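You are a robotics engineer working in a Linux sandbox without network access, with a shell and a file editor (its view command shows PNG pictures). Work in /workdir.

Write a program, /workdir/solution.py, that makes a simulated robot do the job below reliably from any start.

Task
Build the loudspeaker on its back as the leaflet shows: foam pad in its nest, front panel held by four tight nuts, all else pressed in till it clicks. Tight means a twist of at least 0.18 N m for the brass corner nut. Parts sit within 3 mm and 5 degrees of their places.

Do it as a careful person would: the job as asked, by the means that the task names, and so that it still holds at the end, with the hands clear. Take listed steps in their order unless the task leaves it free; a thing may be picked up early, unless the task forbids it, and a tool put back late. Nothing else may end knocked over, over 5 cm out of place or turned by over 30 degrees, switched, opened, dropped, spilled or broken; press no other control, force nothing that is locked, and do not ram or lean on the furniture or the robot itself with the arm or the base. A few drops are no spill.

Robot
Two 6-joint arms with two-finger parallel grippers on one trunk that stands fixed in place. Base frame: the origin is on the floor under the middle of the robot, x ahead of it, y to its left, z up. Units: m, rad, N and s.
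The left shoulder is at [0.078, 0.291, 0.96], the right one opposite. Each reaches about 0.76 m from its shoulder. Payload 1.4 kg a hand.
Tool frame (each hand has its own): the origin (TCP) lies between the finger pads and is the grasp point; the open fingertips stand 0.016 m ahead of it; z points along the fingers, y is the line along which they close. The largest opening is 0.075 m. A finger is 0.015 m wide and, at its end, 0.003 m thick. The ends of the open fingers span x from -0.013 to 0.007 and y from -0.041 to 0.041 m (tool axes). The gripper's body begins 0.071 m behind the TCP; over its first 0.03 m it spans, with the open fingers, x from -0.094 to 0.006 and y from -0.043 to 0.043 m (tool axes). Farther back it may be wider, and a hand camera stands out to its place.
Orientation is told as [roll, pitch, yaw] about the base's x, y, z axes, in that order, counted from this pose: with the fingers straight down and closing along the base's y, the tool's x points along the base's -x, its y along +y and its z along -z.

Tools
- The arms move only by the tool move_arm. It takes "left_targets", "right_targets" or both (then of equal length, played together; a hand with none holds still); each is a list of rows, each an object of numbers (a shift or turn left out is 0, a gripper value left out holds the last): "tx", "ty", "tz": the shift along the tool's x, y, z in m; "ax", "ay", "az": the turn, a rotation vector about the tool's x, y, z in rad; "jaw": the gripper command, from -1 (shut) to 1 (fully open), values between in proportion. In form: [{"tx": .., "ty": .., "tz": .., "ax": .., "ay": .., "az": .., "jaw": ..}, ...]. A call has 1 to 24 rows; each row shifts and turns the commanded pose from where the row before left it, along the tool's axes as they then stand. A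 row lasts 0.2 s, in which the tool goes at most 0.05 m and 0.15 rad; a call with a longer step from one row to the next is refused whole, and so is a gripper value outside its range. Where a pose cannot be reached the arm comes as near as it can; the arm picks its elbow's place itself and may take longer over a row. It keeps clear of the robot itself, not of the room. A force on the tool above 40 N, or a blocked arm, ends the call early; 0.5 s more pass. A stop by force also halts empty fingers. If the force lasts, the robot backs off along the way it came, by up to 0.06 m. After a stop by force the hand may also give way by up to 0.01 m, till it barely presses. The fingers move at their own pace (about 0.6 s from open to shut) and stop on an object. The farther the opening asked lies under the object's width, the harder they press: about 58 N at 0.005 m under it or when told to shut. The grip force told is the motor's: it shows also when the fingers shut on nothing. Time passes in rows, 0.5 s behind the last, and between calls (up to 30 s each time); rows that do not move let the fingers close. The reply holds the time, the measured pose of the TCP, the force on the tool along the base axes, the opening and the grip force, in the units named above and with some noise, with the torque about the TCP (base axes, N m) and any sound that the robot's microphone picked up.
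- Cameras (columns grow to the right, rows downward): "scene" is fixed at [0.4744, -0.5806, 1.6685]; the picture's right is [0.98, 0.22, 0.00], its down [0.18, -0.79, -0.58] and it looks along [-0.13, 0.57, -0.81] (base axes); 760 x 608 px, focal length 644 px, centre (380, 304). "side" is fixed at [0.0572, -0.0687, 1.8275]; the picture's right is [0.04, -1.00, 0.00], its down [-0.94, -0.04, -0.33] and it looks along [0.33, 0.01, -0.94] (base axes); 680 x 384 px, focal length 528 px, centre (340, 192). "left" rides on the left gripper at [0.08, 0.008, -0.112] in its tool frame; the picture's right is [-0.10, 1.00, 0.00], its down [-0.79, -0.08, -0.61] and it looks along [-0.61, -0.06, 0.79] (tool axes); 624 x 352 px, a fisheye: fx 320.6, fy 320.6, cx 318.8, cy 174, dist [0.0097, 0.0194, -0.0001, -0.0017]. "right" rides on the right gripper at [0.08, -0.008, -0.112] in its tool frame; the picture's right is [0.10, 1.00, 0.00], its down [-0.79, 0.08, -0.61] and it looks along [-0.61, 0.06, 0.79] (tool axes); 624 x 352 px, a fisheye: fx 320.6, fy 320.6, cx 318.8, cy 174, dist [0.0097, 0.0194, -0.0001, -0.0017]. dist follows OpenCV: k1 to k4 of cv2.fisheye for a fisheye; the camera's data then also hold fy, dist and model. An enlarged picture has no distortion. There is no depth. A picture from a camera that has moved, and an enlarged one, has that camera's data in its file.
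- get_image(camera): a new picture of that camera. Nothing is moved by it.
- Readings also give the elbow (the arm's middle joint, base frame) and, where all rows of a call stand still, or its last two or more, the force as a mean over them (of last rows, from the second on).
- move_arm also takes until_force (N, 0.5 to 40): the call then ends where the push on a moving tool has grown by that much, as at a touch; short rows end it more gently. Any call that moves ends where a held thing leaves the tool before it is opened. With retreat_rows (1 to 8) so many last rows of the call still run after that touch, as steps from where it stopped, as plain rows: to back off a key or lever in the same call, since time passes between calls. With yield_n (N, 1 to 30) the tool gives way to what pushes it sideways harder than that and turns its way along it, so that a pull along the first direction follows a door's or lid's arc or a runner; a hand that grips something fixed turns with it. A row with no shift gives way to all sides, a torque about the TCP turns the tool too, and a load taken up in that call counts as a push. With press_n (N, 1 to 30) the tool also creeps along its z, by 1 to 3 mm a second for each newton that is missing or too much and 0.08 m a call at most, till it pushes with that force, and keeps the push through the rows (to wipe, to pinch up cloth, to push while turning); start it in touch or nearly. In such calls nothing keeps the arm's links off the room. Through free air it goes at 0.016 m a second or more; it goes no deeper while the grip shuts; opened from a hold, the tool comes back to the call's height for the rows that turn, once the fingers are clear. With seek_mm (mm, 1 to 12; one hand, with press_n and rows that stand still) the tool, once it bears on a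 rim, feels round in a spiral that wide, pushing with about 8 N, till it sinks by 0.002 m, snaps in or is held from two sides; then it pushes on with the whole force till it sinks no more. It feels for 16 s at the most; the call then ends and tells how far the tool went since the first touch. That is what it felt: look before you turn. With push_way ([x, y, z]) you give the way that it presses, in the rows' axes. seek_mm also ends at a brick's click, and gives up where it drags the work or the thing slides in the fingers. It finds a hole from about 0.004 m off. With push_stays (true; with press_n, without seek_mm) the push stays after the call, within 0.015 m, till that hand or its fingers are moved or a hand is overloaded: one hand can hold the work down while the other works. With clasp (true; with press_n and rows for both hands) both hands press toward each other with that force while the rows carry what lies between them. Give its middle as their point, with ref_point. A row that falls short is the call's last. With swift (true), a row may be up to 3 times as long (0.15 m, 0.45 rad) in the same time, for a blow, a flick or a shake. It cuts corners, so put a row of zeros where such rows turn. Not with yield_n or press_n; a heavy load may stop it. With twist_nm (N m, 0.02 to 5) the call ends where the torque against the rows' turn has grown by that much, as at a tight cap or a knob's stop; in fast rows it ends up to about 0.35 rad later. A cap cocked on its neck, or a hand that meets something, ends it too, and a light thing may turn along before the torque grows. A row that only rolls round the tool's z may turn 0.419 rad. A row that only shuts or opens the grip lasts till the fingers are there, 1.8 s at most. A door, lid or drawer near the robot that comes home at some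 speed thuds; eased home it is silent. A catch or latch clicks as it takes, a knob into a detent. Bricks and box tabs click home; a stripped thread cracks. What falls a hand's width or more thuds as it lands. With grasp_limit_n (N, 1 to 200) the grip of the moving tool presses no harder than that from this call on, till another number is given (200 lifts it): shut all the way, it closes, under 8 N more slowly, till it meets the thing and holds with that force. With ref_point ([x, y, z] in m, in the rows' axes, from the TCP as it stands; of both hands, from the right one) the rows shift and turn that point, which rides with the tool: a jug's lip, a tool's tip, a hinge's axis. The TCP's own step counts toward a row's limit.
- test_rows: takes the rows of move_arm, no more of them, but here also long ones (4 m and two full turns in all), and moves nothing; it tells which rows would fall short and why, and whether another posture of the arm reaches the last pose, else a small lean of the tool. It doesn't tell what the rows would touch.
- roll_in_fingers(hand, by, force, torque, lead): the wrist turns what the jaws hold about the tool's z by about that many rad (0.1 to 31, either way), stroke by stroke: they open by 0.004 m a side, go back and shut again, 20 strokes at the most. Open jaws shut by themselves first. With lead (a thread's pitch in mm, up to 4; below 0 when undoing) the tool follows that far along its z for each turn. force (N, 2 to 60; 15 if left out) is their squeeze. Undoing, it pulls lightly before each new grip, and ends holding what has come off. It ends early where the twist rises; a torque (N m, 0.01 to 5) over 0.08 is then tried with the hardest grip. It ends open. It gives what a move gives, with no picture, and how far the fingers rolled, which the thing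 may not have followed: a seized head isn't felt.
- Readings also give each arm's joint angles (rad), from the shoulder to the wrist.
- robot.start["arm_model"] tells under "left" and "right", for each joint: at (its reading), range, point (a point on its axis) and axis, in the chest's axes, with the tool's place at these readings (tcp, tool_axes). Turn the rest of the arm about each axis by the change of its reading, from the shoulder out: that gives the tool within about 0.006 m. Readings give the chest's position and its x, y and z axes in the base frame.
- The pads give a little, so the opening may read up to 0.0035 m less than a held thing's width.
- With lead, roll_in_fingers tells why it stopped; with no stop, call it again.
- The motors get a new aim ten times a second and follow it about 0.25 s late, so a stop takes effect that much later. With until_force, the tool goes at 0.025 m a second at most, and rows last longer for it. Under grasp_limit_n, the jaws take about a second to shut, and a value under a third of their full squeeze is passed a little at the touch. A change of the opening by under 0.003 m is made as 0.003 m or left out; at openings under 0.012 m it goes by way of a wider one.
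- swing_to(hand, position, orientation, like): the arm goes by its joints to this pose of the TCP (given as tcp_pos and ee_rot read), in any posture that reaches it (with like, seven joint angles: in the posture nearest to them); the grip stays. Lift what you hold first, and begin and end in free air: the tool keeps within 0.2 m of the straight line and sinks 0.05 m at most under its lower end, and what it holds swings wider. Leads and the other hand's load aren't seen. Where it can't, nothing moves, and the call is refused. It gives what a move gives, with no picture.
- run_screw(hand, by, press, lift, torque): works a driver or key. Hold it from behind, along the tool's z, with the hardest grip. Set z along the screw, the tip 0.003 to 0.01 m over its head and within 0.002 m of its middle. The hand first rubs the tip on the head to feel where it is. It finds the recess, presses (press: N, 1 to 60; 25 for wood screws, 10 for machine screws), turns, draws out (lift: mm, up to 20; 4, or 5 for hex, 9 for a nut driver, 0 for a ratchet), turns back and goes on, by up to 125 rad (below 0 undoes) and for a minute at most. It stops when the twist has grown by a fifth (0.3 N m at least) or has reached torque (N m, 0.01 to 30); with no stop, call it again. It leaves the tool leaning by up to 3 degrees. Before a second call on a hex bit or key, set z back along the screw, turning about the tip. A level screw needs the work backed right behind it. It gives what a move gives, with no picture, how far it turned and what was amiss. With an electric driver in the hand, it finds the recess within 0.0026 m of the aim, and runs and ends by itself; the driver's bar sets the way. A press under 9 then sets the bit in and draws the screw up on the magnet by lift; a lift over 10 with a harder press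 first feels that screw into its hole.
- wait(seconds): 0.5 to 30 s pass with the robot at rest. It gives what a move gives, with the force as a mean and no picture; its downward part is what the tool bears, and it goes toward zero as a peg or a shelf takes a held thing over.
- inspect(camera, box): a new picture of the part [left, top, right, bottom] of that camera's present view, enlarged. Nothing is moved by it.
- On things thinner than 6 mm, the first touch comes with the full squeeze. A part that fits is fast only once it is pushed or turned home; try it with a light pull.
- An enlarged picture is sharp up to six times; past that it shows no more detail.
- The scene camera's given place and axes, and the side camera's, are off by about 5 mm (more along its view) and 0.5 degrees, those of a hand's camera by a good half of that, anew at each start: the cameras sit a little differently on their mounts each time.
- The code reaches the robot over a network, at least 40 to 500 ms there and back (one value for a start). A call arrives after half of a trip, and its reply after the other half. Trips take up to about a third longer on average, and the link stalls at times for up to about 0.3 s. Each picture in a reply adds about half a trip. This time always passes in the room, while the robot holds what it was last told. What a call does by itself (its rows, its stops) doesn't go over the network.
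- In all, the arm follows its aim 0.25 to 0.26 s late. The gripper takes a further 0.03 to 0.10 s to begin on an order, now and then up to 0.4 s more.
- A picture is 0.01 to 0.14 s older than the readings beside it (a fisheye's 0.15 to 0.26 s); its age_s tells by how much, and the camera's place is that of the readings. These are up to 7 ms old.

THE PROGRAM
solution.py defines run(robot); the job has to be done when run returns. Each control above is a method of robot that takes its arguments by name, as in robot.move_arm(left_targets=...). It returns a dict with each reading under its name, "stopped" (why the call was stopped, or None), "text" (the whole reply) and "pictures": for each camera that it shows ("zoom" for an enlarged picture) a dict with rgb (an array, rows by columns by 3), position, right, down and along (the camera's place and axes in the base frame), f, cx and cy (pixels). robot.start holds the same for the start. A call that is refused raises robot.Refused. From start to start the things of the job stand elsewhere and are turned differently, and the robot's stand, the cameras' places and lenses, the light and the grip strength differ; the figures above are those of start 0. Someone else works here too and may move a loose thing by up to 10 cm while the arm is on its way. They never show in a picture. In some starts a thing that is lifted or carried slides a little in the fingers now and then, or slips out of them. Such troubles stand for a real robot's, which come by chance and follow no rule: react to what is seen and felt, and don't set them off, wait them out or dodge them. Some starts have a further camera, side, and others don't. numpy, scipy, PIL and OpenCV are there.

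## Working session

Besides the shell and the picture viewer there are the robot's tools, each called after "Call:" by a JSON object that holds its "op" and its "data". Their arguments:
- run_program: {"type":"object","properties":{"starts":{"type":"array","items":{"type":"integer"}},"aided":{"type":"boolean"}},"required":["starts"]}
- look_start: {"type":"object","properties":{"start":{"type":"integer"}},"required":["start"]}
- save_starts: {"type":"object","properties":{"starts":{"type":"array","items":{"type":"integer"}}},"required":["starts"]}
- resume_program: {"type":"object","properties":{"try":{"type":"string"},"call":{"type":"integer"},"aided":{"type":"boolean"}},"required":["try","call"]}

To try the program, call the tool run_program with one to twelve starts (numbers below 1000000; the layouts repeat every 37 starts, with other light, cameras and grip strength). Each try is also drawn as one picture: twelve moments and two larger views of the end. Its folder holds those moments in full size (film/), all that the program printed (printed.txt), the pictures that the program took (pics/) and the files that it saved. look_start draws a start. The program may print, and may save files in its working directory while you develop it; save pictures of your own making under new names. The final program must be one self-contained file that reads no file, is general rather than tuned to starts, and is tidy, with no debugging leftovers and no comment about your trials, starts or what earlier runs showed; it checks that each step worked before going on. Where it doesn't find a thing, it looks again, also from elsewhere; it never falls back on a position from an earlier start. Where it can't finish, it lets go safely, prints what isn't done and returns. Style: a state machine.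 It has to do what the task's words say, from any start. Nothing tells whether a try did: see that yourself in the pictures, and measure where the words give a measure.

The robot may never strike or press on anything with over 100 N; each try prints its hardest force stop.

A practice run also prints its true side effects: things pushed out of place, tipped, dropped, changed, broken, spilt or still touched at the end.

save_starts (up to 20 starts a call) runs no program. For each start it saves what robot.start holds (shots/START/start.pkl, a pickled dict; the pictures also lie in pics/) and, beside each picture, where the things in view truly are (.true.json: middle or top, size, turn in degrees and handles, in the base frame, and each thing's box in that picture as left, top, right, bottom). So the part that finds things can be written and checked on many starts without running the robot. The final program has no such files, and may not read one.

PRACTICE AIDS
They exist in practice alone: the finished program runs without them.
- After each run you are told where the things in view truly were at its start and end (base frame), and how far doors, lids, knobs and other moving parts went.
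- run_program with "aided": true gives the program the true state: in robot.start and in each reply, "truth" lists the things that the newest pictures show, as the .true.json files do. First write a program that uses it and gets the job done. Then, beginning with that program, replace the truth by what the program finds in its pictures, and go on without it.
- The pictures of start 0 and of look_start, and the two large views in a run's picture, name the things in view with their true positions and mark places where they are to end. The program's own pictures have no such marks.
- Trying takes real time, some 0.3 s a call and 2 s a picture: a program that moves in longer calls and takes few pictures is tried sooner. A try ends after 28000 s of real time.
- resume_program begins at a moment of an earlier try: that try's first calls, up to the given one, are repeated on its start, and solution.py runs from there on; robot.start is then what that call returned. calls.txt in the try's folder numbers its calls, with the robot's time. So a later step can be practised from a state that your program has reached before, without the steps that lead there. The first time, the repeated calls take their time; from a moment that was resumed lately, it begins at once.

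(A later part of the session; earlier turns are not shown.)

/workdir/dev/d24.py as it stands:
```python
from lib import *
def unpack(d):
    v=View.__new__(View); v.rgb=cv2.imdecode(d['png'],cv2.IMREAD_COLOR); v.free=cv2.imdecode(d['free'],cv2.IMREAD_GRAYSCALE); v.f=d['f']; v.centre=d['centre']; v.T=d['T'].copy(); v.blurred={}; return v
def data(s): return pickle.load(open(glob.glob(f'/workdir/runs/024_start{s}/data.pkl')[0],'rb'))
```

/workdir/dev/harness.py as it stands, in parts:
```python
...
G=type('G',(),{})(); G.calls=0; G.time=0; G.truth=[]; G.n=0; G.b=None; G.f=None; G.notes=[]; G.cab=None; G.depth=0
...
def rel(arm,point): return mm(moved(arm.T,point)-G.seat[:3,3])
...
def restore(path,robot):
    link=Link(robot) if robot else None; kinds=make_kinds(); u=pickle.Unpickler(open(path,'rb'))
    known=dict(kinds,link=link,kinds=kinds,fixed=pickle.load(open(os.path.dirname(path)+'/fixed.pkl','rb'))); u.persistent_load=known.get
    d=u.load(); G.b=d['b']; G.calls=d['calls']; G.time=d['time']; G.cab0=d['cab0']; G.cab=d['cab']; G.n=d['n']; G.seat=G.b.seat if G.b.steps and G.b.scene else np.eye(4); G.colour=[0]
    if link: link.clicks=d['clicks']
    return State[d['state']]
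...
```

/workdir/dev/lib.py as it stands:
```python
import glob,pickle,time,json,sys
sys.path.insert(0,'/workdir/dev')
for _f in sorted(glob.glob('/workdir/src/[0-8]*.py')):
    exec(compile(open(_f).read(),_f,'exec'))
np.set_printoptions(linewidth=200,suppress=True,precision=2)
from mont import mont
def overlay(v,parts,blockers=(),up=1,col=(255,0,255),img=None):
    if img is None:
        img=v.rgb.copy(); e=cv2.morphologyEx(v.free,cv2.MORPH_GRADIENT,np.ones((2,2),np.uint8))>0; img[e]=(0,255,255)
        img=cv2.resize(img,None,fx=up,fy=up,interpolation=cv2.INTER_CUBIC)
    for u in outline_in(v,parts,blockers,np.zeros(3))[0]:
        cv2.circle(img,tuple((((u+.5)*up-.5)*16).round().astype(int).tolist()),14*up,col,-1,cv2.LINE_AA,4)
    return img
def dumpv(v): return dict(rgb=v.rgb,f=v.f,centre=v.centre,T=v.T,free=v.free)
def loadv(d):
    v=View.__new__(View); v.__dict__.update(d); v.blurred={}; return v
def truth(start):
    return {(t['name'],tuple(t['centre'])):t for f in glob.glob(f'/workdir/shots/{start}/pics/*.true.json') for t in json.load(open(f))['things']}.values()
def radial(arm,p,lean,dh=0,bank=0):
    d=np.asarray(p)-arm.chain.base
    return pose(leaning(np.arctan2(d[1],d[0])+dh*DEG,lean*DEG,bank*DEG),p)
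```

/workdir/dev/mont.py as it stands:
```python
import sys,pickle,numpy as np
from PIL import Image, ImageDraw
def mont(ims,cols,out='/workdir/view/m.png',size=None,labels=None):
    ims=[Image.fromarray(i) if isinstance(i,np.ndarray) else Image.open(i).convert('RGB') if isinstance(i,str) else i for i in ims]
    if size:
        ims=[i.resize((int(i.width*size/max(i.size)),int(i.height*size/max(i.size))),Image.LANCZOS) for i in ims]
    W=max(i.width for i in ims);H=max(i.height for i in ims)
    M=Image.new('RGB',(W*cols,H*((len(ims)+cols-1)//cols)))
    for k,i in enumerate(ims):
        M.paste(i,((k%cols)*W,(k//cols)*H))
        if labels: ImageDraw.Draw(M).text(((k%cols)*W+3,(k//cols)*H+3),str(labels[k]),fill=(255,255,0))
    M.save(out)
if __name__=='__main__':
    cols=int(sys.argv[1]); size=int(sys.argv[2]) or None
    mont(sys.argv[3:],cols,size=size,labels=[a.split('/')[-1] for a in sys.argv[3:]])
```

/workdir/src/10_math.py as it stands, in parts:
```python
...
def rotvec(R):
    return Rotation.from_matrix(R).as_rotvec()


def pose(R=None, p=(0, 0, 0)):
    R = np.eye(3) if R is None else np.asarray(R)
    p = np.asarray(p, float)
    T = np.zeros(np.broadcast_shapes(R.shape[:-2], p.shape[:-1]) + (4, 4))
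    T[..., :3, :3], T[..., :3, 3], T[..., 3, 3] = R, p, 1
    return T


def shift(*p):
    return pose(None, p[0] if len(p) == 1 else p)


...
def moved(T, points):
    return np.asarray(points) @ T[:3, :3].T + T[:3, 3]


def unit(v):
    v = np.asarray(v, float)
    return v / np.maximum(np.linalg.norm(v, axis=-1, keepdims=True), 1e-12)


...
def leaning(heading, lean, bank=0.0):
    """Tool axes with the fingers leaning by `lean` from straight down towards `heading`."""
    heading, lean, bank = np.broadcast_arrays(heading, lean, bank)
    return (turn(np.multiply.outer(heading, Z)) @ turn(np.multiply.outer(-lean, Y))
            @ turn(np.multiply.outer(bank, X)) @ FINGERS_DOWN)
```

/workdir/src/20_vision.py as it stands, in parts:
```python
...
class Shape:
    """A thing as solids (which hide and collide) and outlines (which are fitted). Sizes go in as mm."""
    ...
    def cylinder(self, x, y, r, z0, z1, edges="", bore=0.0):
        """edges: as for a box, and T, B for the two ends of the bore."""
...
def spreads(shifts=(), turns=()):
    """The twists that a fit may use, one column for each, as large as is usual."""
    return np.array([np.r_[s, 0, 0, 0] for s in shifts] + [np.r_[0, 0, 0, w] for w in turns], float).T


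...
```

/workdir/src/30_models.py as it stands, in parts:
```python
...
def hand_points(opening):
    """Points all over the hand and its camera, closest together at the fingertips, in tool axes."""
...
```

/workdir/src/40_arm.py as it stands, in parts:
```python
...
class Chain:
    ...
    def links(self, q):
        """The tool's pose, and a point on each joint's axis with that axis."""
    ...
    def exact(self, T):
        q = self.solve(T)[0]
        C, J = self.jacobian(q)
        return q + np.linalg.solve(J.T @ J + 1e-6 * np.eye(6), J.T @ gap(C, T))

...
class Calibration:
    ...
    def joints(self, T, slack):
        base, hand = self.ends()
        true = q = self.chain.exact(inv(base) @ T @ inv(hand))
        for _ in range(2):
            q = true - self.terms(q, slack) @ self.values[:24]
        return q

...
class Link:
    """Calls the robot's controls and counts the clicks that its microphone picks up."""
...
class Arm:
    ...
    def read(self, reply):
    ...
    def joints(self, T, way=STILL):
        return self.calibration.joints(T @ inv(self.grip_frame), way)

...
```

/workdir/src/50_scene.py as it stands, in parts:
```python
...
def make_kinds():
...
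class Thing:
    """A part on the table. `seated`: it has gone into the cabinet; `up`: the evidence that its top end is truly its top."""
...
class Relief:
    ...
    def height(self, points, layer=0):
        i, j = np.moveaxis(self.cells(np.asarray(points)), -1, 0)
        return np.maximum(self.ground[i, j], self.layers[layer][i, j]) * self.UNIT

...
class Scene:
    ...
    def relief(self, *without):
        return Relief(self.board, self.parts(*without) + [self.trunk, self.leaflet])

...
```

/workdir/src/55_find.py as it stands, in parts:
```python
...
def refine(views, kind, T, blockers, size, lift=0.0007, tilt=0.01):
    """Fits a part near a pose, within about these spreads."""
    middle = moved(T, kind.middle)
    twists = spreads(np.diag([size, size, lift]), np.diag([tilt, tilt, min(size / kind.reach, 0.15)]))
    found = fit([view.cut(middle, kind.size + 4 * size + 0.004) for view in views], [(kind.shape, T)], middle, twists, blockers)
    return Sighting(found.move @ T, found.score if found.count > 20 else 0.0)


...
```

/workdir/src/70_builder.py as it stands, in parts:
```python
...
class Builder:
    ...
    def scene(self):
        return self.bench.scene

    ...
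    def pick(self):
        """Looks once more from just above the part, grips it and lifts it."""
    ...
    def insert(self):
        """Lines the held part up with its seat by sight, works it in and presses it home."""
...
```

```bash
cd /workdir/dev && cat > t50.py <<'E'
from lib import *
from d24 import unpack
import re
kinds=make_kinds()
stud=Shape().cylinder(0,0,3,0,12,"s")
for run in sys.argv[1:]:
  ns=[int(m) for m in re.findall(r'landed .*#(\d+)',open(f'../runs/{run}/log.txt').read())]
  for n in ns[:14]:
    d=pickle.load(open(f'../runs/{run}/v{n:03d}.pkl','rb')); v=unpack(d)
    things=[Thing(kinds[k],T,s) for k,T,s in d['things']]; nut=things[d['index']]; cab=things[0]
    parts=[t.part for t in things if t.seated]
    place=min((np.r_[s,FACE]*MM for s in STUDS),key=lambda p:np.linalg.norm(moved(cab.T,p)-nut.middle))
    point=moved(cab.T,place)
    f=fit([v],parts,point,spreads(np.diag([0.002,0.002,0.001]),np.diag([0.004,0.004,0.01])),[nut.part])
    base=moved(f.move,point); ray=unit((base-v.eye)*[1,1,0]); lat=np.cross(Z,ray)
    s=fit([v],[(stud,shift(base))],base,spreads([lat*0.0007]),[(nut.kind.shape,nut.T@shift(0,0,.001))])
    sight=nut.middle-v.eye; h=11.3*MM
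    T=shift(sight*(base[2]+h-nut.T[2,3])/sight[2])@nut.T
    r=refine([v],nut.kind,T,[],0.001,1e-5,0.02); off=r.T[:3,3]-base; o0=nut.T[:3,3]-base
    tn=min([t for t in d['truth'] if 'nut' in t['name']],key=lambda t:np.linalg.norm(t['centre']-nut.middle)); tc=[t for t in d['truth'] if 'cabinet' in t['name']]
    tr=np.array(tn['centre'])-tc[0]['centre']-place if tc else np.zeros(3)
    print(n,'elev %.0f'%np.degrees(np.arccos(-unit(sight)[2])),'stud lat %.2f (%.2f/%d)'%(s.move[:3,3]@lat*1e3,s.score,s.count),'nut long %.2f lat %.2f'%(off@ray*1e3,off@lat*1e3),'| read long %.1f lat %.1f z %.1f'%(o0@ray*1e3,o0@lat*1e3,o0[2]*1e3),'| truth long %.1f lat %.1f z %.0f'%(tr@ray*1e3,tr@lat*1e3,tn['centre'][2]*1e3))
E
export OMP_NUM_THREADS=1 OPENBLAS_NUM_THREADS=1; python3 t50.py 032_start10 032_start11 032_start5
```

```text
17 elev 29 stud lat 0.00 (0.00/0) nut long -1.68 lat 0.36 | read long 0.9 lat 0.9 z 6.5 | truth long 0.0 lat 0.0 z 876
26 elev 72 stud lat 0.00 (0.00/0) nut long -1.34 lat 0.29 | read long 1.0 lat 0.2 z 10.3 | truth long -1.1 lat 1.9 z 881
28 elev 72 stud lat 0.00 (0.00/0) nut long 2.00 lat -0.28 | read long 4.1 lat -0.3 z 10.7 | truth long 1.9 lat 1.1 z 882
30 elev 72 stud lat 0.00 (0.00/0) nut long 1.03 lat 0.20 | read long 3.1 lat 0.1 z 10.6 | truth long 1.1 lat 1.7 z 881
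32 elev 73 stud lat 0.00 (0.00/0) nut long 2.88 lat -0.01 | read long 5.1 lat -0.2 z 10.6 | truth long 3.3 lat 1.4 z 882
34 elev 73 stud lat 0.00 (0.00/0) nut long 2.15 lat -0.21 | read long 4.1 lat -0.6 z 10.9 | truth long 2.0 lat 1.1 z 881
36 elev 72 stud lat 0.00 (0.00/0) nut long 1.04 lat -0.00 | read long 3.6 lat -0.2 z 10.2 | truth long 1.9 lat 1.1 z 881
38 elev 73 stud lat 0.00 (0.00/0) nut long 3.78 lat -0.16 | read long 6.2 lat -0.6 z 10.3 | truth long 4.2 lat 0.8 z 881
40 elev 73 stud lat 0.00 (0.00/0) nut long 2.83 lat 0.48 | read long 5.2 lat 0.1 z 10.4 | truth long 3.3 lat 1.4 z 881
42 elev 72 stud lat 0.00 (0.00/0) nut long 0.89 lat -0.52 | read long 3.6 lat -0.8 z 10.1 | truth long 2.0 lat 1.1 z 881
44 elev 73 stud lat 0.00 (0.00/0) nut long 2.46 lat -0.12 | read long 5.0 lat -0.2 z 10.2 | truth long 3.3 lat 1.4 z 881
46 elev 73 stud lat 0.00 (0.00/0) nut long 3.49 lat 0.54 | read long 5.8 lat 0.3 z 10.1 | truth long 3.9 lat 2.2 z 882
48 elev 73 stud lat 0.00 (0.00/0) nut long 7.48 lat -0.55 | read long 3.9 lat -0.7 z 12.1 | truth long 2.0 lat 1.1 z 883
50 elev 72 stud lat 0.00 (0.00/0) nut long -1.41 lat 0.32 | read long 0.5 lat 0.1 z 10.2 | truth long -1.1 lat 1.9 z 882
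17 elev 42 stud lat 0.00 (0.00/0) nut long -4.54 lat -0.46 | read long -0.1 lat -0.4 z 6.2 | truth long -0.0 lat 0.0 z 876
26 elev 66 stud lat 0.00 (0.00/0) nut long 0.32 lat 0.25 | read long 0.4 lat 0.3 z 11.3 | truth long -0.0 lat -0.0 z 881
28 elev 66 stud lat 0.00 (0.00/0) nut long 2.50 lat -0.40 | read long 1.8 lat -0.6 z 11.2 | truth long 1.3 lat -0.6 z 881
30 elev 66 stud lat 0.00 (0.00/0) nut long -12.33 lat -0.02 | read long -0.2 lat 0.0 z 5.9 | truth long -1.3 lat 0.6 z 876
39 elev 57 stud lat 0.00 (0.00/0) nut long -7.74 lat -0.63 | read long -1.5 lat -0.6 z 6.9 | truth long -0.0 lat 0.0 z 876
48 elev 76 stud lat 0.00 (0.00/0) nut long -19.09 lat -0.63 | read long -0.5 lat -0.6 z 6.7 | truth long 1.4 lat 0.3 z 876
25 elev 36 stud lat 0.00 (0.00/0) nut long -4.22 lat 0.12 | read long -0.5 lat 0.2 z 5.3 | truth long -0.0 lat -0.0 z 876
37 elev 17 stud lat 0.00 (0.00/0) nut long -1.49 lat 0.01 | read long -0.3 lat -0.3 z 7.2 | truth long 0.9 lat -0.5 z 878
46 elev 31 stud lat 0.00 (0.00/0) nut long -0.52 lat -1.51 | read long -0.7 lat -1.6 z 11.8 | truth long 0.2 lat -1.0 z 882
48 elev 32 stud lat 0.00 (0.00/0) nut long 0.96 lat 0.66 | read long 0.9 lat 0.8 z 11.5 | truth long 2.0 lat 0.3 z 882
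50 elev 31 stud lat 0.00 (0.00/0) nut long 1.11 lat -2.33 | read long -0.7 lat -2.4 z 14.5 | truth long 0.3 lat -2.0 z 885
52 elev 31 stud lat 0.00 (0.00/0) nut long -0.46 lat 1.50 | read long -1.2 lat 1.2 z 12.2 | truth long -0.2 lat 1.0 z 882
54 elev 31 stud lat 0.00 (0.00/0) nut long 1.49 lat -0.32 | read long -0.9 lat -0.5 z 14.8 | truth long -0.0 lat -0.0 z 885
56 elev 31 stud lat 0.00 (0.00/0) nut long -0.51 lat 2.13 | read long -1.5 lat 1.9 z 12.7 | truth long -0.3 lat 2.0 z 883
58 elev 31 stud lat 0.00 (0.00/0) nut long -1.99 lat 0.26 | read long -1.2 lat 0.3 z 10.2 | truth long -0.0 lat -0.0 z 880
60 elev 32 stud lat 0.00 (0.00/0) nut long 0.66 lat -2.19 | read long 0.3 lat -2.2 z 11.4 | truth long 1.3 lat -1.8 z 882
62 elev 32 stud lat 0.00 (0.00/0) nut long 1.62 lat 0.94 | read long 1.2 lat 1.0 z 12.0 | truth long 1.8 lat 1.3 z 882
64 elev 31 stud lat 0.00 (0.00/0) nut long 2.35 lat -1.76 | read long -0.8 lat -2.0 z 16.4 | truth long 0.3 lat -2.0 z 887
66 elev 31 stud lat 0.00 (0.00/0) nut long 0.65 lat -0.09 | read long -1.9 lat -0.3 z 14.8 | truth long -1.0 lat -0.2 z 885
68 elev 31 stud lat 0.00 (0.00/0) nut long 2.34 lat 0.12 | read long -1.7 lat 0.2 z 18.4 | truth long -1.0 lat -0.2 z 889
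```

```bash
cd /workdir && awk '/^PLAN nut/{f=1} f' runs/032_start5/log.txt | grep -v -E 'cabinet|held|^CHOOSE' | sed -e 's/; the commanded pose is now the measured one//' -e 's/^  *//' | cut -c1-170 | head -75; echo ......; dev/lg 032_start3 '^LOOK panel' 32
```

```text
PLAN nut c97 t160
plan nut right 1.4 final -30/0/0 150/0/0 G [-1.0 0.0 19.0] open [44.5 44.5]
PICK nut c97 t160
see nut r -30/-1/-1 0.51 moved [-0.5 0.9 -0.1] 0.0deg tilt 0 err [-2.5 1.9 0.4] y-90 t0 #10
trim -30/-0/-0 [-1.6 -1.1 -1.6] -> [-1.6 -1.1 -1.6] 0 calls
jaw 0 -> 20.9
see nut r -30/-0/-0 0.38 moved [0.0 -0.0 0.0] 0.2deg tilt 0 err [-1.8 2.2 1.4] y-96 t0 #11
INSERT nut c104 t168
RECOVER nut c105 t171
jaw 12 -> 12.0
LOOK nut c110 t177
see nut r -45/-10/-0 0.64 moved [9.3 5.4 -0.4] 0.4deg tilt 0 err [-2.4 2.2 0.3] y-96 t0 #12
PLAN nut c113 t180
plan nut left 1.5 final -135/-0/0 -150/0/0 G [-1.0 0.0 19.0] open [44.5 44.5]
PICK nut c113 t180
see nut l -134/-0/1 0.57 moved [-0.6 2.3 -0.1] 0.1deg tilt 0 err [-1.8 -0.1 0.4] y-96 t0 #13
trim -133/11/-2 [14.5 1.5 4.3] -> [5.4 -6.1 5.3] 3 calls
jaw 0 -> 20.4
see nut l -133/12/-2 0.62 moved [-0.7 -0.9 1.4] 1.9deg tilt 2 err [-3.3 -1.4 0.3] y-113 t1 #14
INSERT nut c126 t205
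RECOVER nut c127 t207
jaw 12 -> 12.0
LOOK nut c132 t214
see nut r -45/-11/1 0.07 moved [0.0 0.0 0.0] 0.0deg tilt 2 err [22.0 -0.2 5.6] y-88 t90 #15
see nut r 44/18/0 0.10 moved [0.0 0.0 0.0] 0.0deg tilt 2 err [22.0 -0.2 5.6] y-88 t90 #16
SEARCH nut c141 t233
search nut 2 0.48[-29.8 -270.3 10.9] 0.46[-169.6 -384.1 0.7] 0.35[-36.8 -65.6 104.6]
LOOK nut c146 t244
see nut r -45/-10/1 0.58 moved [2.8 -1.0 1.3] 8.6deg tilt 0 err [-3.5 1.7 0.1] y-90 t0 #17
PLAN nut c149 t251
plan nut right 1.4 final -45/0/0 150/0/0 G [-1.0 0.0 19.0] open [44.5 44.5]
PICK nut c149 t251
see nut r -45/-1/-0 0.56 moved [0.3 -1.0 0.1] 0.0deg tilt 0 err [-3.8 2.7 -0.0] y-90 t0 #18
trim -45/0/-0 [-1.6 3.2 0.1] -> [0.0 -0.0 -0.2] 2 calls
jaw 0 -> 22.0
see nut r -45/1/-0 0.38 moved [0.2 -0.2 0.0] 0.1deg tilt 0 err [-3.9 3.0 0.9] y-90 t0 #19
INSERT nut c158 t262
peck 150/2/1 [0.6 -2.7 4.8] lag [13.1 15.8 13.6 13.7 22.7 2.7] want [1073.7 1569.6] rate [-376.5 -254.2 -9.0 44.0]
IN
landed 0.64 off [0.68 -0.36] tilt 1.1 Fz 0.2 #25
jaw 44 -> 44.0
SCREW nut c172 t282
LOOK nut c172 t282
see nut r 105/-9/-0 0.25 moved [0.0 0.0 0.0] 0.0deg tilt 43 err [-77.6 24.6 -5.4] y-90 t0 #26
see nut r 135/-9/0 0.27 moved [0.0 0.0 0.0] 0.0deg tilt 43 err [-77.6 24.6 -5.4] y-90 t0 #27
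SEARCH nut c177 t288
search nut 2 0.64[-102.3 -306.0 7.4] 0.44[-23.7 -281.0 8.6] 0.43[-158.4 -410.9 0.7] 0.42[-26.4 -221.1 10.0] 0.20[-38.7 -128.9 11.3]
LOOK nut c182 t301
see nut r -60/-10/-0 0.70 moved [2.9 -1.5 0.7] 0.0deg tilt 0 err [-5.8 3.5 -0.4] y-90 t0 #28
PLAN nut c185 t308
plan nut left 2.7 final -60/25/0 -30/25/0 G [-3.3 0.0 20.7] open [44.5 44.5]
PICK nut c185 t308
see nut l -60/25/-0 0.65 moved [-5.7 3.2 -0.7] 0.7deg tilt 1 err [-0.1 0.3 0.3] y-90 t0 #29
PLAN nut c191 t322
plan nut left 2.6 final 180/-15/-0 -135/-15/0 G [5.0 0.0 20.1] open [44.5 44.5]
PICK nut c191 t322
see nut l 180/-14/-0 0.60 moved [2.2 -0.3 -0.1] 0.1deg tilt 1 err [-2.2 0.6 0.5] y-90 t0 #30
trim -180/-17/-0 [-2.1 -0.6 -0.3] -> [0.9 -1.1 1.5] 3 calls
jaw 0 -> 21.8
see nut l -180/-16/-0 0.52 moved [-2.7 -0.2 0.8] 1.0deg tilt 1 err [0.5 3.2 0.6] y-90 t0 #31
INSERT nut c203 t341
peck -135/-16/-0 [-0.9 -2.6 6.5] lag [-0.0 35.1 -15.4 19.4 16.3 3.1] want [1184.9 1813.9] rate [-471.6 -274.4 -23.0 82.5]
IN
landed 0.65 off [-0.20 -0.05] tilt 1.0 Fz -0.6 #37
jaw 44 -> 44.9
SCREW nut c216 t356
LOOK nut c216 t356
see nut r 105/-9/-0 0.65 moved [-0.9 -1.0 -1.7] 2.1deg tilt 0 err [-4.5 3.9 -0.2] y-90 t0 #38
PLAN nut c221 t370
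plan nut right 1.8 final -15/-5/0 165/-5/0 G [-0.1 0.0 19.0] open [44.5 44.5]
PICK nut c221 t370
see nut r -15/-5/0 0.42 moved [1.4 -0.1 0.2] 0.1deg tilt 0 err [-5.8 3.9 -0.4] y-90 t0 #39
trim -15/-5/-1 [-0.4 2.5 0.7] -> [-0.2 0.1 -0.3] 2 calls
jaw 0 -> 20.7
see nut r -15/-4/-1 0.34 moved [-0.5 -0.2 -0.1] 0.2deg tilt 0 err [-5.3 2.3 0.7] y-84 t1 #40
......
LOOK panel c54 t72
see panel l -120/-10/0 0.87 moved [-1.4 -1.2 0.4] 0.4deg tilt 0 err [-0.2 1.2 -0.4] y-90 t0 #1
PLAN panel c57 t106
plan panel left 2.4 final -1/15/0 -1/15/0 G [-38.5 56.5 10.5] open [49.0 49.0]
PICK panel c57 t106
see panel l -1/15/0 0.89 moved [-0.9 2.0 -0.1] 0.3deg tilt 0 err [0.7 -0.8 -0.3] y-90 t0 #2
trim -1/15/1 [-1.4 -1.7 0.3] -> [0.3 -0.4 0.8] 3 calls
jaw 0 -> 26.1
see panel l -1/16/1 0.85 moved [0.2 -0.5 0.9] 0.2deg tilt 0 err [0.7 0.5 -0.2] y-90 t0 #3
INSERT panel c68 t124
! 70 stopped in row 6 (left hand): the held thing left the tool
TROUBLE Stopped('stopped in row 6 (left hand): the held thing left the tool')
RECOVER panel c70 t128
panel: stopped in row 6 (left hand): the held thing left the tool
jaw 12 -> 12.0
CHECK panel c75 t134
see panel l -150/-10/1 0.16 moved [0.0 0.0 0.0] 0.0deg tilt 2 err [25.3 115.9 -29.8] y-91 t39 at [25.0 115.0 62.5] #4
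LOOK panel c77 t140
see panel l -150/-10/0 0.24 moved [0.0 0.0 0.0] 0.0deg tilt 2 err [25.3 115.9 -29.8] y-91 t39 #5
see panel l -61/16/0 0.26 moved [0.0 0.0 0.0] 0.0deg tilt 2 err [25.3 115.9 -29.8] y-91 t39 #6
SEARCH panel c81 t150
search panel 2
SEARCH panel c86 t166
search panel 26 0.29[66.7 92.9 124.7]
search woofer 26 0.72[81.0 -160.3 31.7] 0.27[98.1 -179.3 40.9]
search ring 26 0.66[82.7 -302.3 -0.6] 0.41[126.9 -240.8 25.5] 0.38[121.5 -75.0 24.2] 0.25[107.0 -278.1 29.8]
search tweeter 26 0.69[-37.6 -105.9 15.2] 0.19[154.0 -181.0 22.1]
search tube 26 0.67[-77.0 -219.3 8.9] 0.64[-57.7 -350.4 11.9] 0.39[-10.0 389.2 11.5] 0.15[154.7 -240.4 24.4]
search nut 26 0.69[-104.2 -246.5 2.1] 0.68[-103.3 -105.8 3.4] 0.67[-101.7 -171.0 2.4] 0.58[262.3 230.1 4.2]
LOOK panel c135 t252
see panel l -150/-10/1 0.15 moved [0.0 0.0 0.0] 0.0deg tilt 33 err [-42.5 22.7 -62.2] y-91 t39 #7
see panel l -60/25/-1 0.16 moved [0.0 0.0 0.0] 0.0deg tilt 33 err [-42.5 22.7 -62.2] y-91 t39 #8
```

```bash
cd /workdir && awk '/^PICK nut c221/{f=1} f' runs/032_start5/log.txt | grep -E 'peck|!' | sed -e 's/^  *//' | cut -c1-150 | head -16; cat src/60_plan.py
```

```text
peck 165/-3/-0 [2.0 -0.4 11.7] lag [6.9 6.8 44.6 -9.6 26.8 -0.3] want [1263.0 1649.5] rate [-468.7 -273.6 -21.3 57.6]
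peck 165/-2/1 [0.6 -2.4 11.5] lag [7.7 2.9 50.7 -16.7 28.1 1.4] want [1270.2 1647.0] rate [-466.3 -270.7 -18.4 56.9]
peck 165/-3/-1 [2.6 0.9 14.4] lag [6.6 12.0 45.0 -3.1 24.7 0.1] want [1267.7 1648.3] rate [-469.5 -275.4 -23.2 57.7]
peck 165/-3/1 [2.2 -3.3 12.1] lag [7.3 6.3 46.2 -10.2 24.6 1.3] want [1273.9 1654.5] rate [-466.1 -270.9 -18.7 58.9]
peck 165/-3/-0 [2.1 -1.2 14.8] lag [8.0 12.0 47.1 -8.7 26.3 0.9] want [1270.5 1648.9] rate [-468.0 -273.9 -21.7 57.5]
peck 165/-3/1 [2.6 -3.7 12.7] lag [8.3 5.9 49.1 -16.8 23.0 2.3] want [1270.7 1653.1] rate [-466.0 -270.7 -18.5 58.9]
peck 165/-3/1 [2.7 -2.3 10.2] lag [8.3 -1.8 52.9 -17.2 21.4 0.3] want [1265.5 1648.3] rate [-467.5 -271.0 -18.7 58.3]
peck 165/-2/-0 [1.2 0.4 11.5] lag [8.0 1.0 52.4 -10.3 22.2 0.5] want [1266.5 1636.0] rate [-469.2 -273.5 -21.2 56.0]
peck 165/-2/1 [-0.4 -3.1 11.5] lag [7.2 0.3 53.8 -18.5 23.0 0.4] want [1274.7 1639.8] rate [-465.4 -269.5 -17.2 56.5]
peck 165/-3/-0 [2.2 0.0 16.3] lag [8.1 9.1 57.6 -14.6 25.7 1.2] want [1269.1 1645.7] rate [-469.3 -274.8 -22.6 57.0]
peck 165/-3/0 [3.1 -1.6 14.9] lag [8.2 7.9 54.0 -11.4 25.0 1.1] want [1272.5 1653.1] rate [-468.2 -273.4 -21.1 58.5]
peck 165/-3/-0 [2.8 -2.2 18.3] lag [7.7 18.4 48.9 -10.6 27.9 1.1] want [1274.1 1657.3] rate [-467.5 -274.4 -22.2 58.7]
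peck 165/-4/0 [5.2 -3.0 13.8] lag [7.4 5.1 55.0 -16.4 22.2 0.3] want [1268.4 1665.4] rate [-467.8 -272.2 -20.0 61.3]
peck 165/-3/0 [1.8 -1.6 15.1] lag [7.6 9.2 52.9 -13.6 27.0 0.3] want [1271.9 1650.1] rate [-467.6 -273.1 -20.9 57.7]
peck 165/-4/-0 [4.6 -1.5 16.1] lag [8.5 12.1 51.5 -9.9 25.6 2.2] want [1269.5 1659.9] rate [-469.0 -274.7 -22.5 59.6]
peck 165/-3/0 [3.6 -2.1 16.1] lag [8.1 10.4 53.5 -13.6 22.4 1.2] want [1271.5 1654.4] rate [-467.9 -273.5 -21.3 59.2]


# ---------------------------------------------------------------- planning

SPARE_OPENINGS = (0.022, 0.011)
REGRASP_COST, PICK_LIFT, HOVER = 4.0, 0.035, 0.012
Stand = namedtuple("Stand", "T opening")
Move = namedtuple("Move", "cost arm G width pick place")
Stroke = namedtuple("Stroke", "arm lean bank first middle last")


def awkwardness(arm, relief, poses, opening, lift, floor=0.0015):
    """What it costs to have the hand at each pose: infinite where it cannot be, or cannot come straight down."""
    cost = np.full(len(poses), np.inf)
    allowed = poses[:, 2, 2] < -0.45
    for T in arm.barred:
        allowed &= ((np.linalg.norm((poses - T)[:, :3, 3], axis=1) > 0.05)
                    | (np.linalg.norm((poses - T)[:, :3, :3], axis=(1, 2)) > 0.5))
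    index = np.flatnonzero(allowed)
    if len(index):
        room = np.minimum(*(arm.calibration.rough_joints(shift(0, 0, up) @ poses[index])[1] for up in (0, lift)))
        index, room = index[room > 0.04], room[room > 0.04]
    if len(index):
        clear, above = relief.clearance(poses[index], hand_points(opening))
        lean = np.arccos(np.minimum(-poses[index, 2, 2], 1))
        cost[index] = np.where((clear > 0.0018) & (above > floor),
                               (0.005 / np.maximum(clear, 1e-4)) ** 2 + 0.1 / room + (lean / 0.6) ** 2, np.inf)
    return cost


def stands(arm, relief, kind, grasps, T, lift):
    """For each grasp of a part at T: the least cost, with the hand's pose and opening at that cost."""
    poses = T @ kind.spins()[None] @ grasps.G[:, None]
    cost, opening = np.full(poses.shape[:2], np.inf), np.zeros(poses.shape[:2])
    skew = np.abs(poses[..., 2, 1])
    for width in np.unique(grasps.width):
        for extra, spare in enumerate(SPARE_OPENINGS):
            rows = (grasps.width == width)[:, None] & (skew < 0.4) & (cost > 1.5)
            wide = min(width + spare, MAX_OPENING)
            now = awkwardness(arm, relief, poses[rows], wide, lift) + 0.6 * extra + (skew[rows] / 0.3) ** 2
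            opening[rows] = np.where(now < cost[rows], wide, opening[rows])
            cost[rows] = np.minimum(now, cost[rows])
    best = np.arange(len(cost)), cost.argmin(1)
    return cost[best], poses[best], opening[best]


def route(arm, relief, goal, points):
    """Three legs of joint aims that lead to the goal: up, across and down, as low as is safe."""
    ends = arm.q, goal
    heights = [arm.calibration.true(q, STILL)[2, 3] for q in ends]
    for level in np.arange(min(heights), 1.14, 0.015):
        rises = [max(level - z, 0) for z in heights]
        tops = [arm.lifted(q, rise) for q, rise in zip(ends, rises)]
        line = np.linspace(*tops, 3 + int(np.abs(tops[1] - tops[0]).max() / 0.04))
        poses = np.array([arm.calibration.true(q, STILL) for q in line]) @ arm.grip_frame
        clear, above = relief.clearance(poses, points)
        far = np.linalg.norm(poses[-1, :3, 3] - poses[0, :3, 3]) + 0.1 * np.abs(tops[1] - tops[0]).max()
        if clear.min() > np.clip(0.25 * far, 0.004, 0.018) and above.min() > np.clip(0.5 * far, 0.004, 0.045):
            up, down = ([arm.lifted(q, rise * part) for part in (0, 0.25, 0.5, 0.75, 1)] if rise else []
                        for q, rise in zip(ends, rises))
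            return up[1:], [tops[1]], down[-2::-1]
    raise Trouble("no free way for the hand")


def viewpoint(scene, arms, point, far=1.0, facing=None):
    """An arm and a pose from which its camera shows a point well; with `facing`, from about that side."""
    R = leaning(*(grid(range(0, 360, 15), range(-10, 46, 9))[:, :2].T * DEG))
    poses = np.vstack([pose(R, point - R @ np.array(place) * far * MM)
                       for place in ((0, 0, 55), (15, 0, 80), (30, 0, 115), (30, 0, 160))])
    relief, blockers, options = scene.relief(), [scene.cabinet.part, scene.panel.part, scene.trunk], []
    for arm in arms:
        eyes = poses[:, :3, :3] @ arm.eye + poses[:, :3, 3]
        towards = unit(eyes - point)
        cost = (awkwardness(arm, relief, poses, MAX_OPENING, 0, 0.025) + 25 * np.linalg.norm(eyes - point, axis=1)
                + np.linalg.norm(arm.chain.base - point) + (-4 * towards[:, 2] if facing is None else -9 * towards @ facing))
        index = np.flatnonzero(np.isfinite(cost))
        index = index[relief.clearance(poses[index], hand_points(MAX_OPENING))[0] > 0.012]
        for i in index[np.argsort(cost[index])][:150]:
            hidden = 1 - clear_of(eyes[i], point + 0.018 * around(6), [], blockers).mean()
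            options.append((cost[i] + 12 * hidden, arm, poses[i]))
    if not options:
        raise Trouble("no place to look from")
    return min(options, key=lambda option: option[0])[1:]


def free_spots(scene, relief, arms, kind):
    """Level places with room to set a part down, a few handy ones for each arm and for both."""
    spots = moved(scene.board, grid(range(-130, 131, 10), range(-440, 451, 10)) * MM)
    spots[:, 2] = scene.ground(spots, scene.cabinet.kind)
    rings = np.vstack([r * around(12) for r in np.arange(0, 0.075, 0.008)])
    points = spots[:, None] + rings
    level = (np.abs(relief.height(points, 1) - spots[:, 2:]) < 0.002) & (points[..., 0] > scene.board[0, 3] - 0.155)
    free = np.where(level, 0.08, np.linalg.norm(rings, axis=1)).min(1)
    roomy = free > np.abs(kind.corners[:, :2]).max(0).min() + 0.008
    spots, free = spots[roomy], free[roomy]
    reach = np.array([np.linalg.norm((spots - arm.chain.base)[:, :2], axis=1) for arm in arms])
    chosen = []
    for worth in [free - 0.4 * np.abs(r - 0.33) for r in reach for _ in range(2)] + [0.5 * free - reach.max(0)] * 3:
        for other in chosen:
            worth = np.where(np.linalg.norm(spots - other, axis=1) < 0.04, -np.inf, worth)
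        if len(worth) and np.isfinite(worth.max()):
            chosen.append(spots[worth.argmax()])
    return chosen + [moved(scene.panel.T, np.array([40, 0, FACE - RIM]) * MM)] * (kind.name in ("crossover", "foam"))


def restings(scene, relief, kind, spots):
    """The poses in which a part has room to stand or lie on the spots."""
    yaws = spin(np.arange(8) * 45 * DEG)
    poses = list(yaws[:8 // kind.turns] if kind.turns else yaws[:1])
    if kind.lying:
        T = pose(turn(Y * kind.lying)) @ shift(-kind.middle)
        poses += list(yaws @ shift(-Z * moved(T, kind.corners)[:, 2].min()) @ T)
    placed = [(shift(spot) @ T, moved(T, kind.skin) + spot, spot[2]) for spot in spots for T in poses]
    return [T for T, skin, z in placed if relief.height(skin, 3).max() < z + 0.002 < scene.ground(skin, kind).min() + 0.004]


def plan_move(scene, arms, thing, seat):
    """The first move of the cheapest way to bring a part to its seat, and whether that move ends there.

    The part is set down in between if need be. Without a seat it is only put out of the way.
    """
    kind, relief, crowded = thing.kind, scene.relief(thing), scene.relief()

    def table(T, up=PICK_LIFT, relief=relief):
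        return [stands(arm, relief, kind, kind.grasps, T, up) for arm in arms]

    def best(a, b):
        options = []
        for arm, here, there in zip(arms, a, b):
            cost = here[0] + there[0] + kind.grasps.cost
            g = cost.argmin()
            options.append(Move(cost[g], arm, kind.grasps.G[g], kind.grasps.width[g],
                                Stand(here[1][g], here[2][g]), Stand(there[1][g], there[2][g])))
        return min(options, key=lambda move: move.cost)

    start, total, first, final = table(thing.T, relief=crowded), np.inf, None, True
    if seat is not None:
        goal = table(shift(0, 0, kind.short) @ seat, kind.entry - kind.short + HOVER)
        first = best(start, goal)
        total = first.cost
    if total > 3 * REGRASP_COST:
        places = restings(scene, relief, kind, free_spots(scene, crowded if seat is None else relief, arms, kind))
        stops = [table(T) for T in places if T[2, 2] > 0.9]
        onward = [REGRASP_COST + (0 if seat is None else best(stop, goal).cost) for stop in stops]
        for attempt in range(3):
            for stop, rest in zip(stops, onward):
                move = best(start, stop)
                if move.cost + rest < total:
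                    total, first, final = move.cost + rest, move, False
            if total < (5 + 2 * attempt) * REGRASP_COST or attempt == 2:
                break
            between = stops + [table(T) for T in places if attempt and T[2, 2] < 0.9]
            onward = [min((best(stop, later).cost + rest + REGRASP_COST for later, rest in zip(stops, onward)), default=np.inf)
                      for stop in between]
            stops = between
    if not np.isfinite(total):
        raise NoWay(f"no way to take the {kind.name} to its place")
    return first, final


def pinched(thing, G, hand):
    """The pose that a part takes when the pads shut on it at the grasp G: square between them, and in their middle."""
    T, across = thing.T, hand[:3, 1]
    if thing.kind.turns:
        own = min((T @ thing.kind.spins() @ G), key=lambda grasp: np.linalg.norm(gap(grasp, hand)[3:]))
    else:
        own = T @ spin(np.arctan2(*(T[:3, :3].T @ across)[1::-1]) - np.pi / 2) @ G
    angle = wrap(heading_of(hand, 0) - heading_of(own, 0))
    return shift(own[:3, 3] + across * (across @ (hand - own)[:3, 3])) @ spin(angle) @ shift(-own[:3, 3]) @ T


def plan_press(scene, arms, thing):
    """An arm and the pose in which its fingertips stand on a part to press it home."""
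    kind = thing.kind
    heading, lean = grid(range(0, 360, 10), range(0, 51, 5))[:, :2].T * DEG
    R, points = leaning(heading, lean), moved(thing.T, kind.press.point) + kind.press.ahead * leaning(heading, np.pi / 2)[..., 2]
    poses, relief = pose(R, points - R @ FINGERTIP), scene.relief(thing)
    costs = [awkwardness(arm, relief, poses, kind.press.opening, 0.02) for arm in arms]
    arm, cost = min(zip(arms, costs), key=lambda option: option[1].min())
    if not np.isfinite(cost.min()):
        raise Trouble(f"no way to press the {kind.name}")
    return arm, poses[cost.argmin()]


NUT_OPENING = 0.05


def on_nut(stroke, base, heading):
    """The hand's pose at a nut whose underside has its middle at `base`."""
    R = leaning(heading, stroke.lean, stroke.bank)
    pad = np.array([np.interp(stroke.lean, (0, 0.7), (0, 1.5)), 0, 11]) * MM
    tips = FINGERTIP - pad + np.outer((1, -1), Y) * 0.014
    return pose(R, base + Z * (0.003 - (R[..., 2, :] @ tips.T).min()) - R @ pad)


def nut_arc(stroke, base, first, last, hop=0.0):
    """Poses of the hand round a nut, one for each row, rising by `hop` in between."""
    parts = np.linspace(0, 1, 2 + int(abs(last - first) / np.interp(stroke.lean, (0, 0.6), (14 * DEG, 10 * DEG))))
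    return shift(np.outer(hop * np.sin(np.pi * parts), Z)) @ on_nut(stroke, base, first + (last - first) * parts)


def plan_stroke(scene, arms, nut, seat):
    """The arm, the slant of the hand and the range of headings that turn a nut farthest at one go."""
    relief, options = scene.relief(nut), []
    for arm in arms:
        towards = seat[:3, 3] - arm.chain.base
        headings = np.arctan2(towards[1], towards[0]) + np.arange(150, -151, -5) * DEG
        for lean, bank, _ in grid(range(0, 46, 5), (0, -10, 10)):
            stroke = Stroke(arm, lean * DEG, bank * DEG, 0, 0, 0)
            poses = on_nut(stroke, seat[:3, 3], headings)
            fine = np.isfinite(awkwardness(arm, relief, poses, NUT_OPENING, 0.015, 0))
            fine &= arm.calibration.rough_joints(poses)[1] > 0.1
            bounds = np.flatnonzero(np.diff(np.r_[0, fine, 0])).reshape(-1, 2)
            for first, end in bounds:
                span = min(headings[first] - headings[end - 1], 210 * DEG)
                middle = (headings[first] + headings[end - 1]) / 2
                options.append((span * (1 - lean / 130 - abs(bank) / 30),
                                stroke._replace(first=middle + span / 2, middle=middle, last=middle - span / 2)))
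    worth, stroke = max(options, key=lambda option: option[0], default=(0, None))
    if worth < 10 * DEG:
        raise Trouble("no way to turn the nut")
    return stroke
```

```bash
cd /workdir && grep -n '!' runs/032_start5/log.txt | cut -c1-220; sed -n 112,128p runs/032_start5/calls.txt | cut -c1-260; ls runs/032_start5 | grep -v -E '^(my|v|ck)[0-9]'; ls runs/032_start5/film; python3 dev/mont.py 3 500 runs/032_start5/my013_* runs/032_start5/my014_* runs/032_start5/my015_* runs/032_start5/my046_* runs/032_start3/my004* runs/032_start3/my008*
```

```text
70:      ! 105 stopped in row 5 (right hand): the held thing left the tool; the commanded pose is now the measured one
85:      ! 127 stopped in row 5 (left hand): the held thing left the tool; the commanded pose is now the measured one
112 180.3 s move_arm
113 180.4 s inspect
114 182.2 s move_arm
115 186.0 s move_arm
116 191.5 s move_arm
117 193.5 s move_arm
118 193.6 s inspect
119 195.2 s move_arm
120 197.2 s move_arm
121 198.5 s move_arm
122 199.9 s move_arm
123 201.3 s move_arm
124 203.1 s move_arm
125 203.1 s inspect
126 205.4 s move_arm
127 207.3 s move_arm
128 208.9 s wait
calls.txt
film
film.png
fixed.pkl
index.txt
log.txt
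pics
printed.txt
solution.py
00_0s.png
01_21s.png
02_37s.png
03_63s.png
04_109s.png
05_136s.png
06_163s.png
07_205s.png
08_263s.png
09_328s.png
10_387s.png
11_472s.png
```

View /workdir/view/m.png

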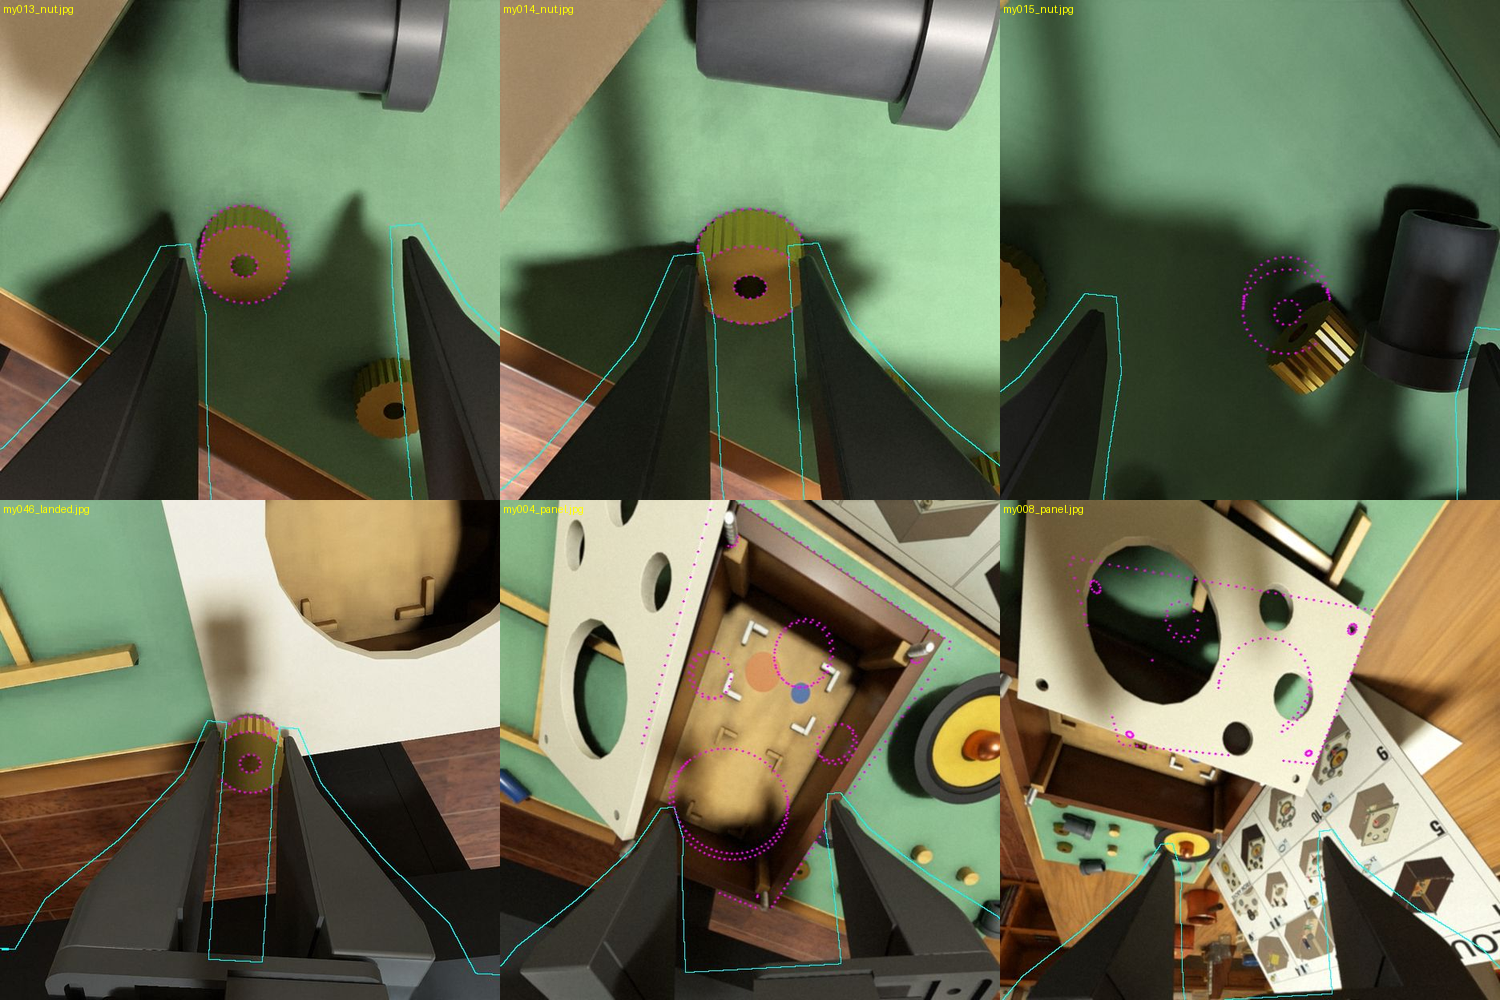

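```bash
cd /workdir && python3 dev/mont.py 2 760 runs/032_start5/film/07_205s.png runs/032_start5/film/10_387s.png; grep -E '^(INSERT|PICK)' runs/032_start5/log.txt | tail -4; cd dev; cat > t51.py <<'E'
from harness import *
restore('../runs/032_start5/ck0126.pkl',None); b=G.b; arm=b.move.arm
print(arm.side,np.round(arm.q,2),np.round(arm.aim-arm.q,3),arm.chain.range.round(2).tolist())
T=b.move.pick.T; print(np.round(arm.joints(T),2)); rel=b.scene.relief(b.thing)
P=hand_points(.0445); W=moved(T,P); c=W[:,2]-rel.height(W,2); i=np.argsort(c)[:8]; print((P[i]*1000).round(),(c[i]*1000).round())
big=P[:,2]<-.06; i=np.argsort(c[big])[:5]; print((P[big][i]*1000).round(),(c[big][i]*1000).round(),(moved(inv(b.scene.board),W[big][i])*1000).round())
E
python3 t51.py
```

```text
PICK nut c191 t322
INSERT nut c203 t341
PICK nut c221 t370
INSERT nut c232 t387
left [ 0.93  0.95  1.    1.17  1.32 -1.29] [ 0.03 -0.06  0.04 -0.01 -0.01  0.01] [[-2.58, 3.02], [-1.54, 2.06], [0.03, 3.05], [-1.54, 1.54], [0.03, 3.11], [-2.06, 2.06]]
[ 1.03  0.94  1.2   0.99  1.53 -1.26]
[[ -8. -25.  16.]
 [ -0. -25.  16.]
 [ -8. -22.  16.]
 [  7. -25.  16.]
 [ -0. -22.  16.]
 [  7. -22.  16.]
 [ -8.  22.  16.]
 [ -0.  22.  16.]] [3. 3. 3. 3. 3. 3. 3. 3.]
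[[  91.  -24. -100.]
 [  91.    0. -100.]
 [  78.  -24. -108.]
 [  78.    0. -108.]
 [  66.  -24. -117.]] [26. 26. 34. 34. 43.] [[-43. -44. 119.]
 [-26. -61. 119.]
 [-52. -53. 127.]
 [-35. -70. 127.]
 [-61. -61. 136.]]
```

View /workdir/view/m.png

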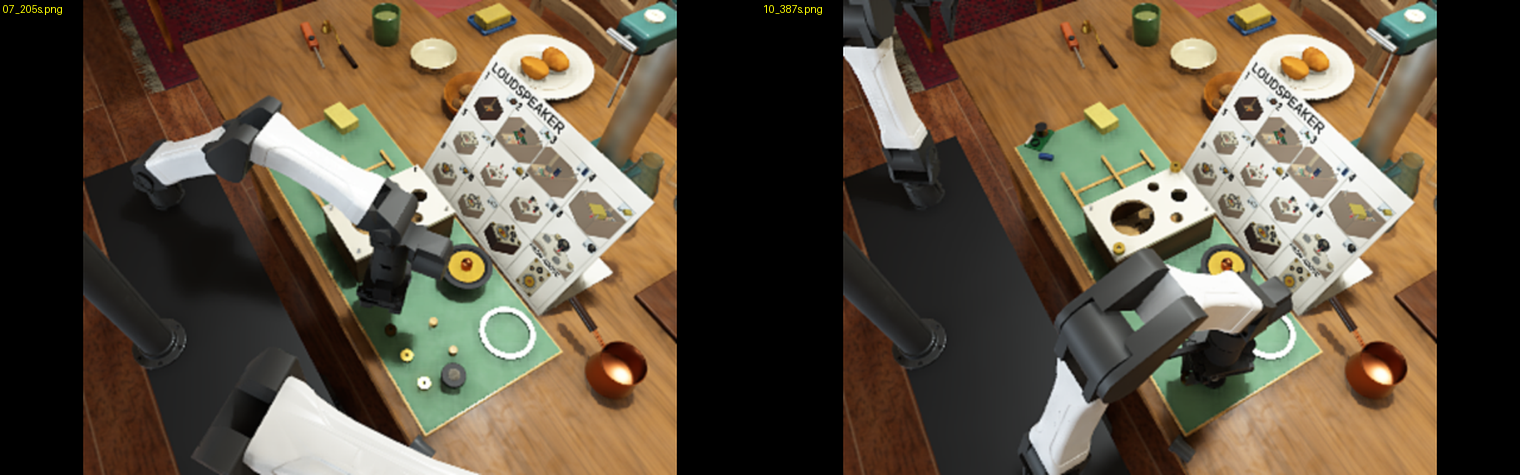

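```bash
cd /workdir && cat > solution.py <<'E'
import sys,os; sys.path.insert(0,'/workdir/dev')
from lib import *
def run(robot):
    link=Link(robot); arms={s:Arm(link,s) for s in('left','right')}
    def test(side,T,short=True):
        arm=arms[side]; q=arm.chain.exact(shift(.08,0,0.03)@T)
        poses=[arm.reading]+[arm.chain.links(x)[0] for x in np.linspace(arm.q,q,6)[1:]]+[T]
        rows=[]
        for a,b in zip(poses,poses[1:]):
            s=inv(a)@b; rows.append(dict(zip(("tx","ty","tz","ax","ay","az"),np.r_[s[:3,3],rotvec(s[:3,:3])].tolist())))
        try: r=robot.test_rows(**{side+'_targets':rows})
        except robot.Refused as e: return 'REF '+str(e)
        return r['text']
    print(test('right',pose(leaning(165*DEG,-3*DEG),(.329,.101,.895))))
    print(test('left',pose(leaning(-134*DEG,0),(.33,-.081,.79))))
    print(test('right',pose(leaning(165*DEG,-3*DEG),(.25,.101,.895))))
    print(test('right',pose(leaning(165*DEG,-3*DEG),(.38,.101,.895))))
    print(test('right',pose(leaning(0*DEG,0*DEG),(.18,-.1,.8))))
E
```

```text
(no output)
```

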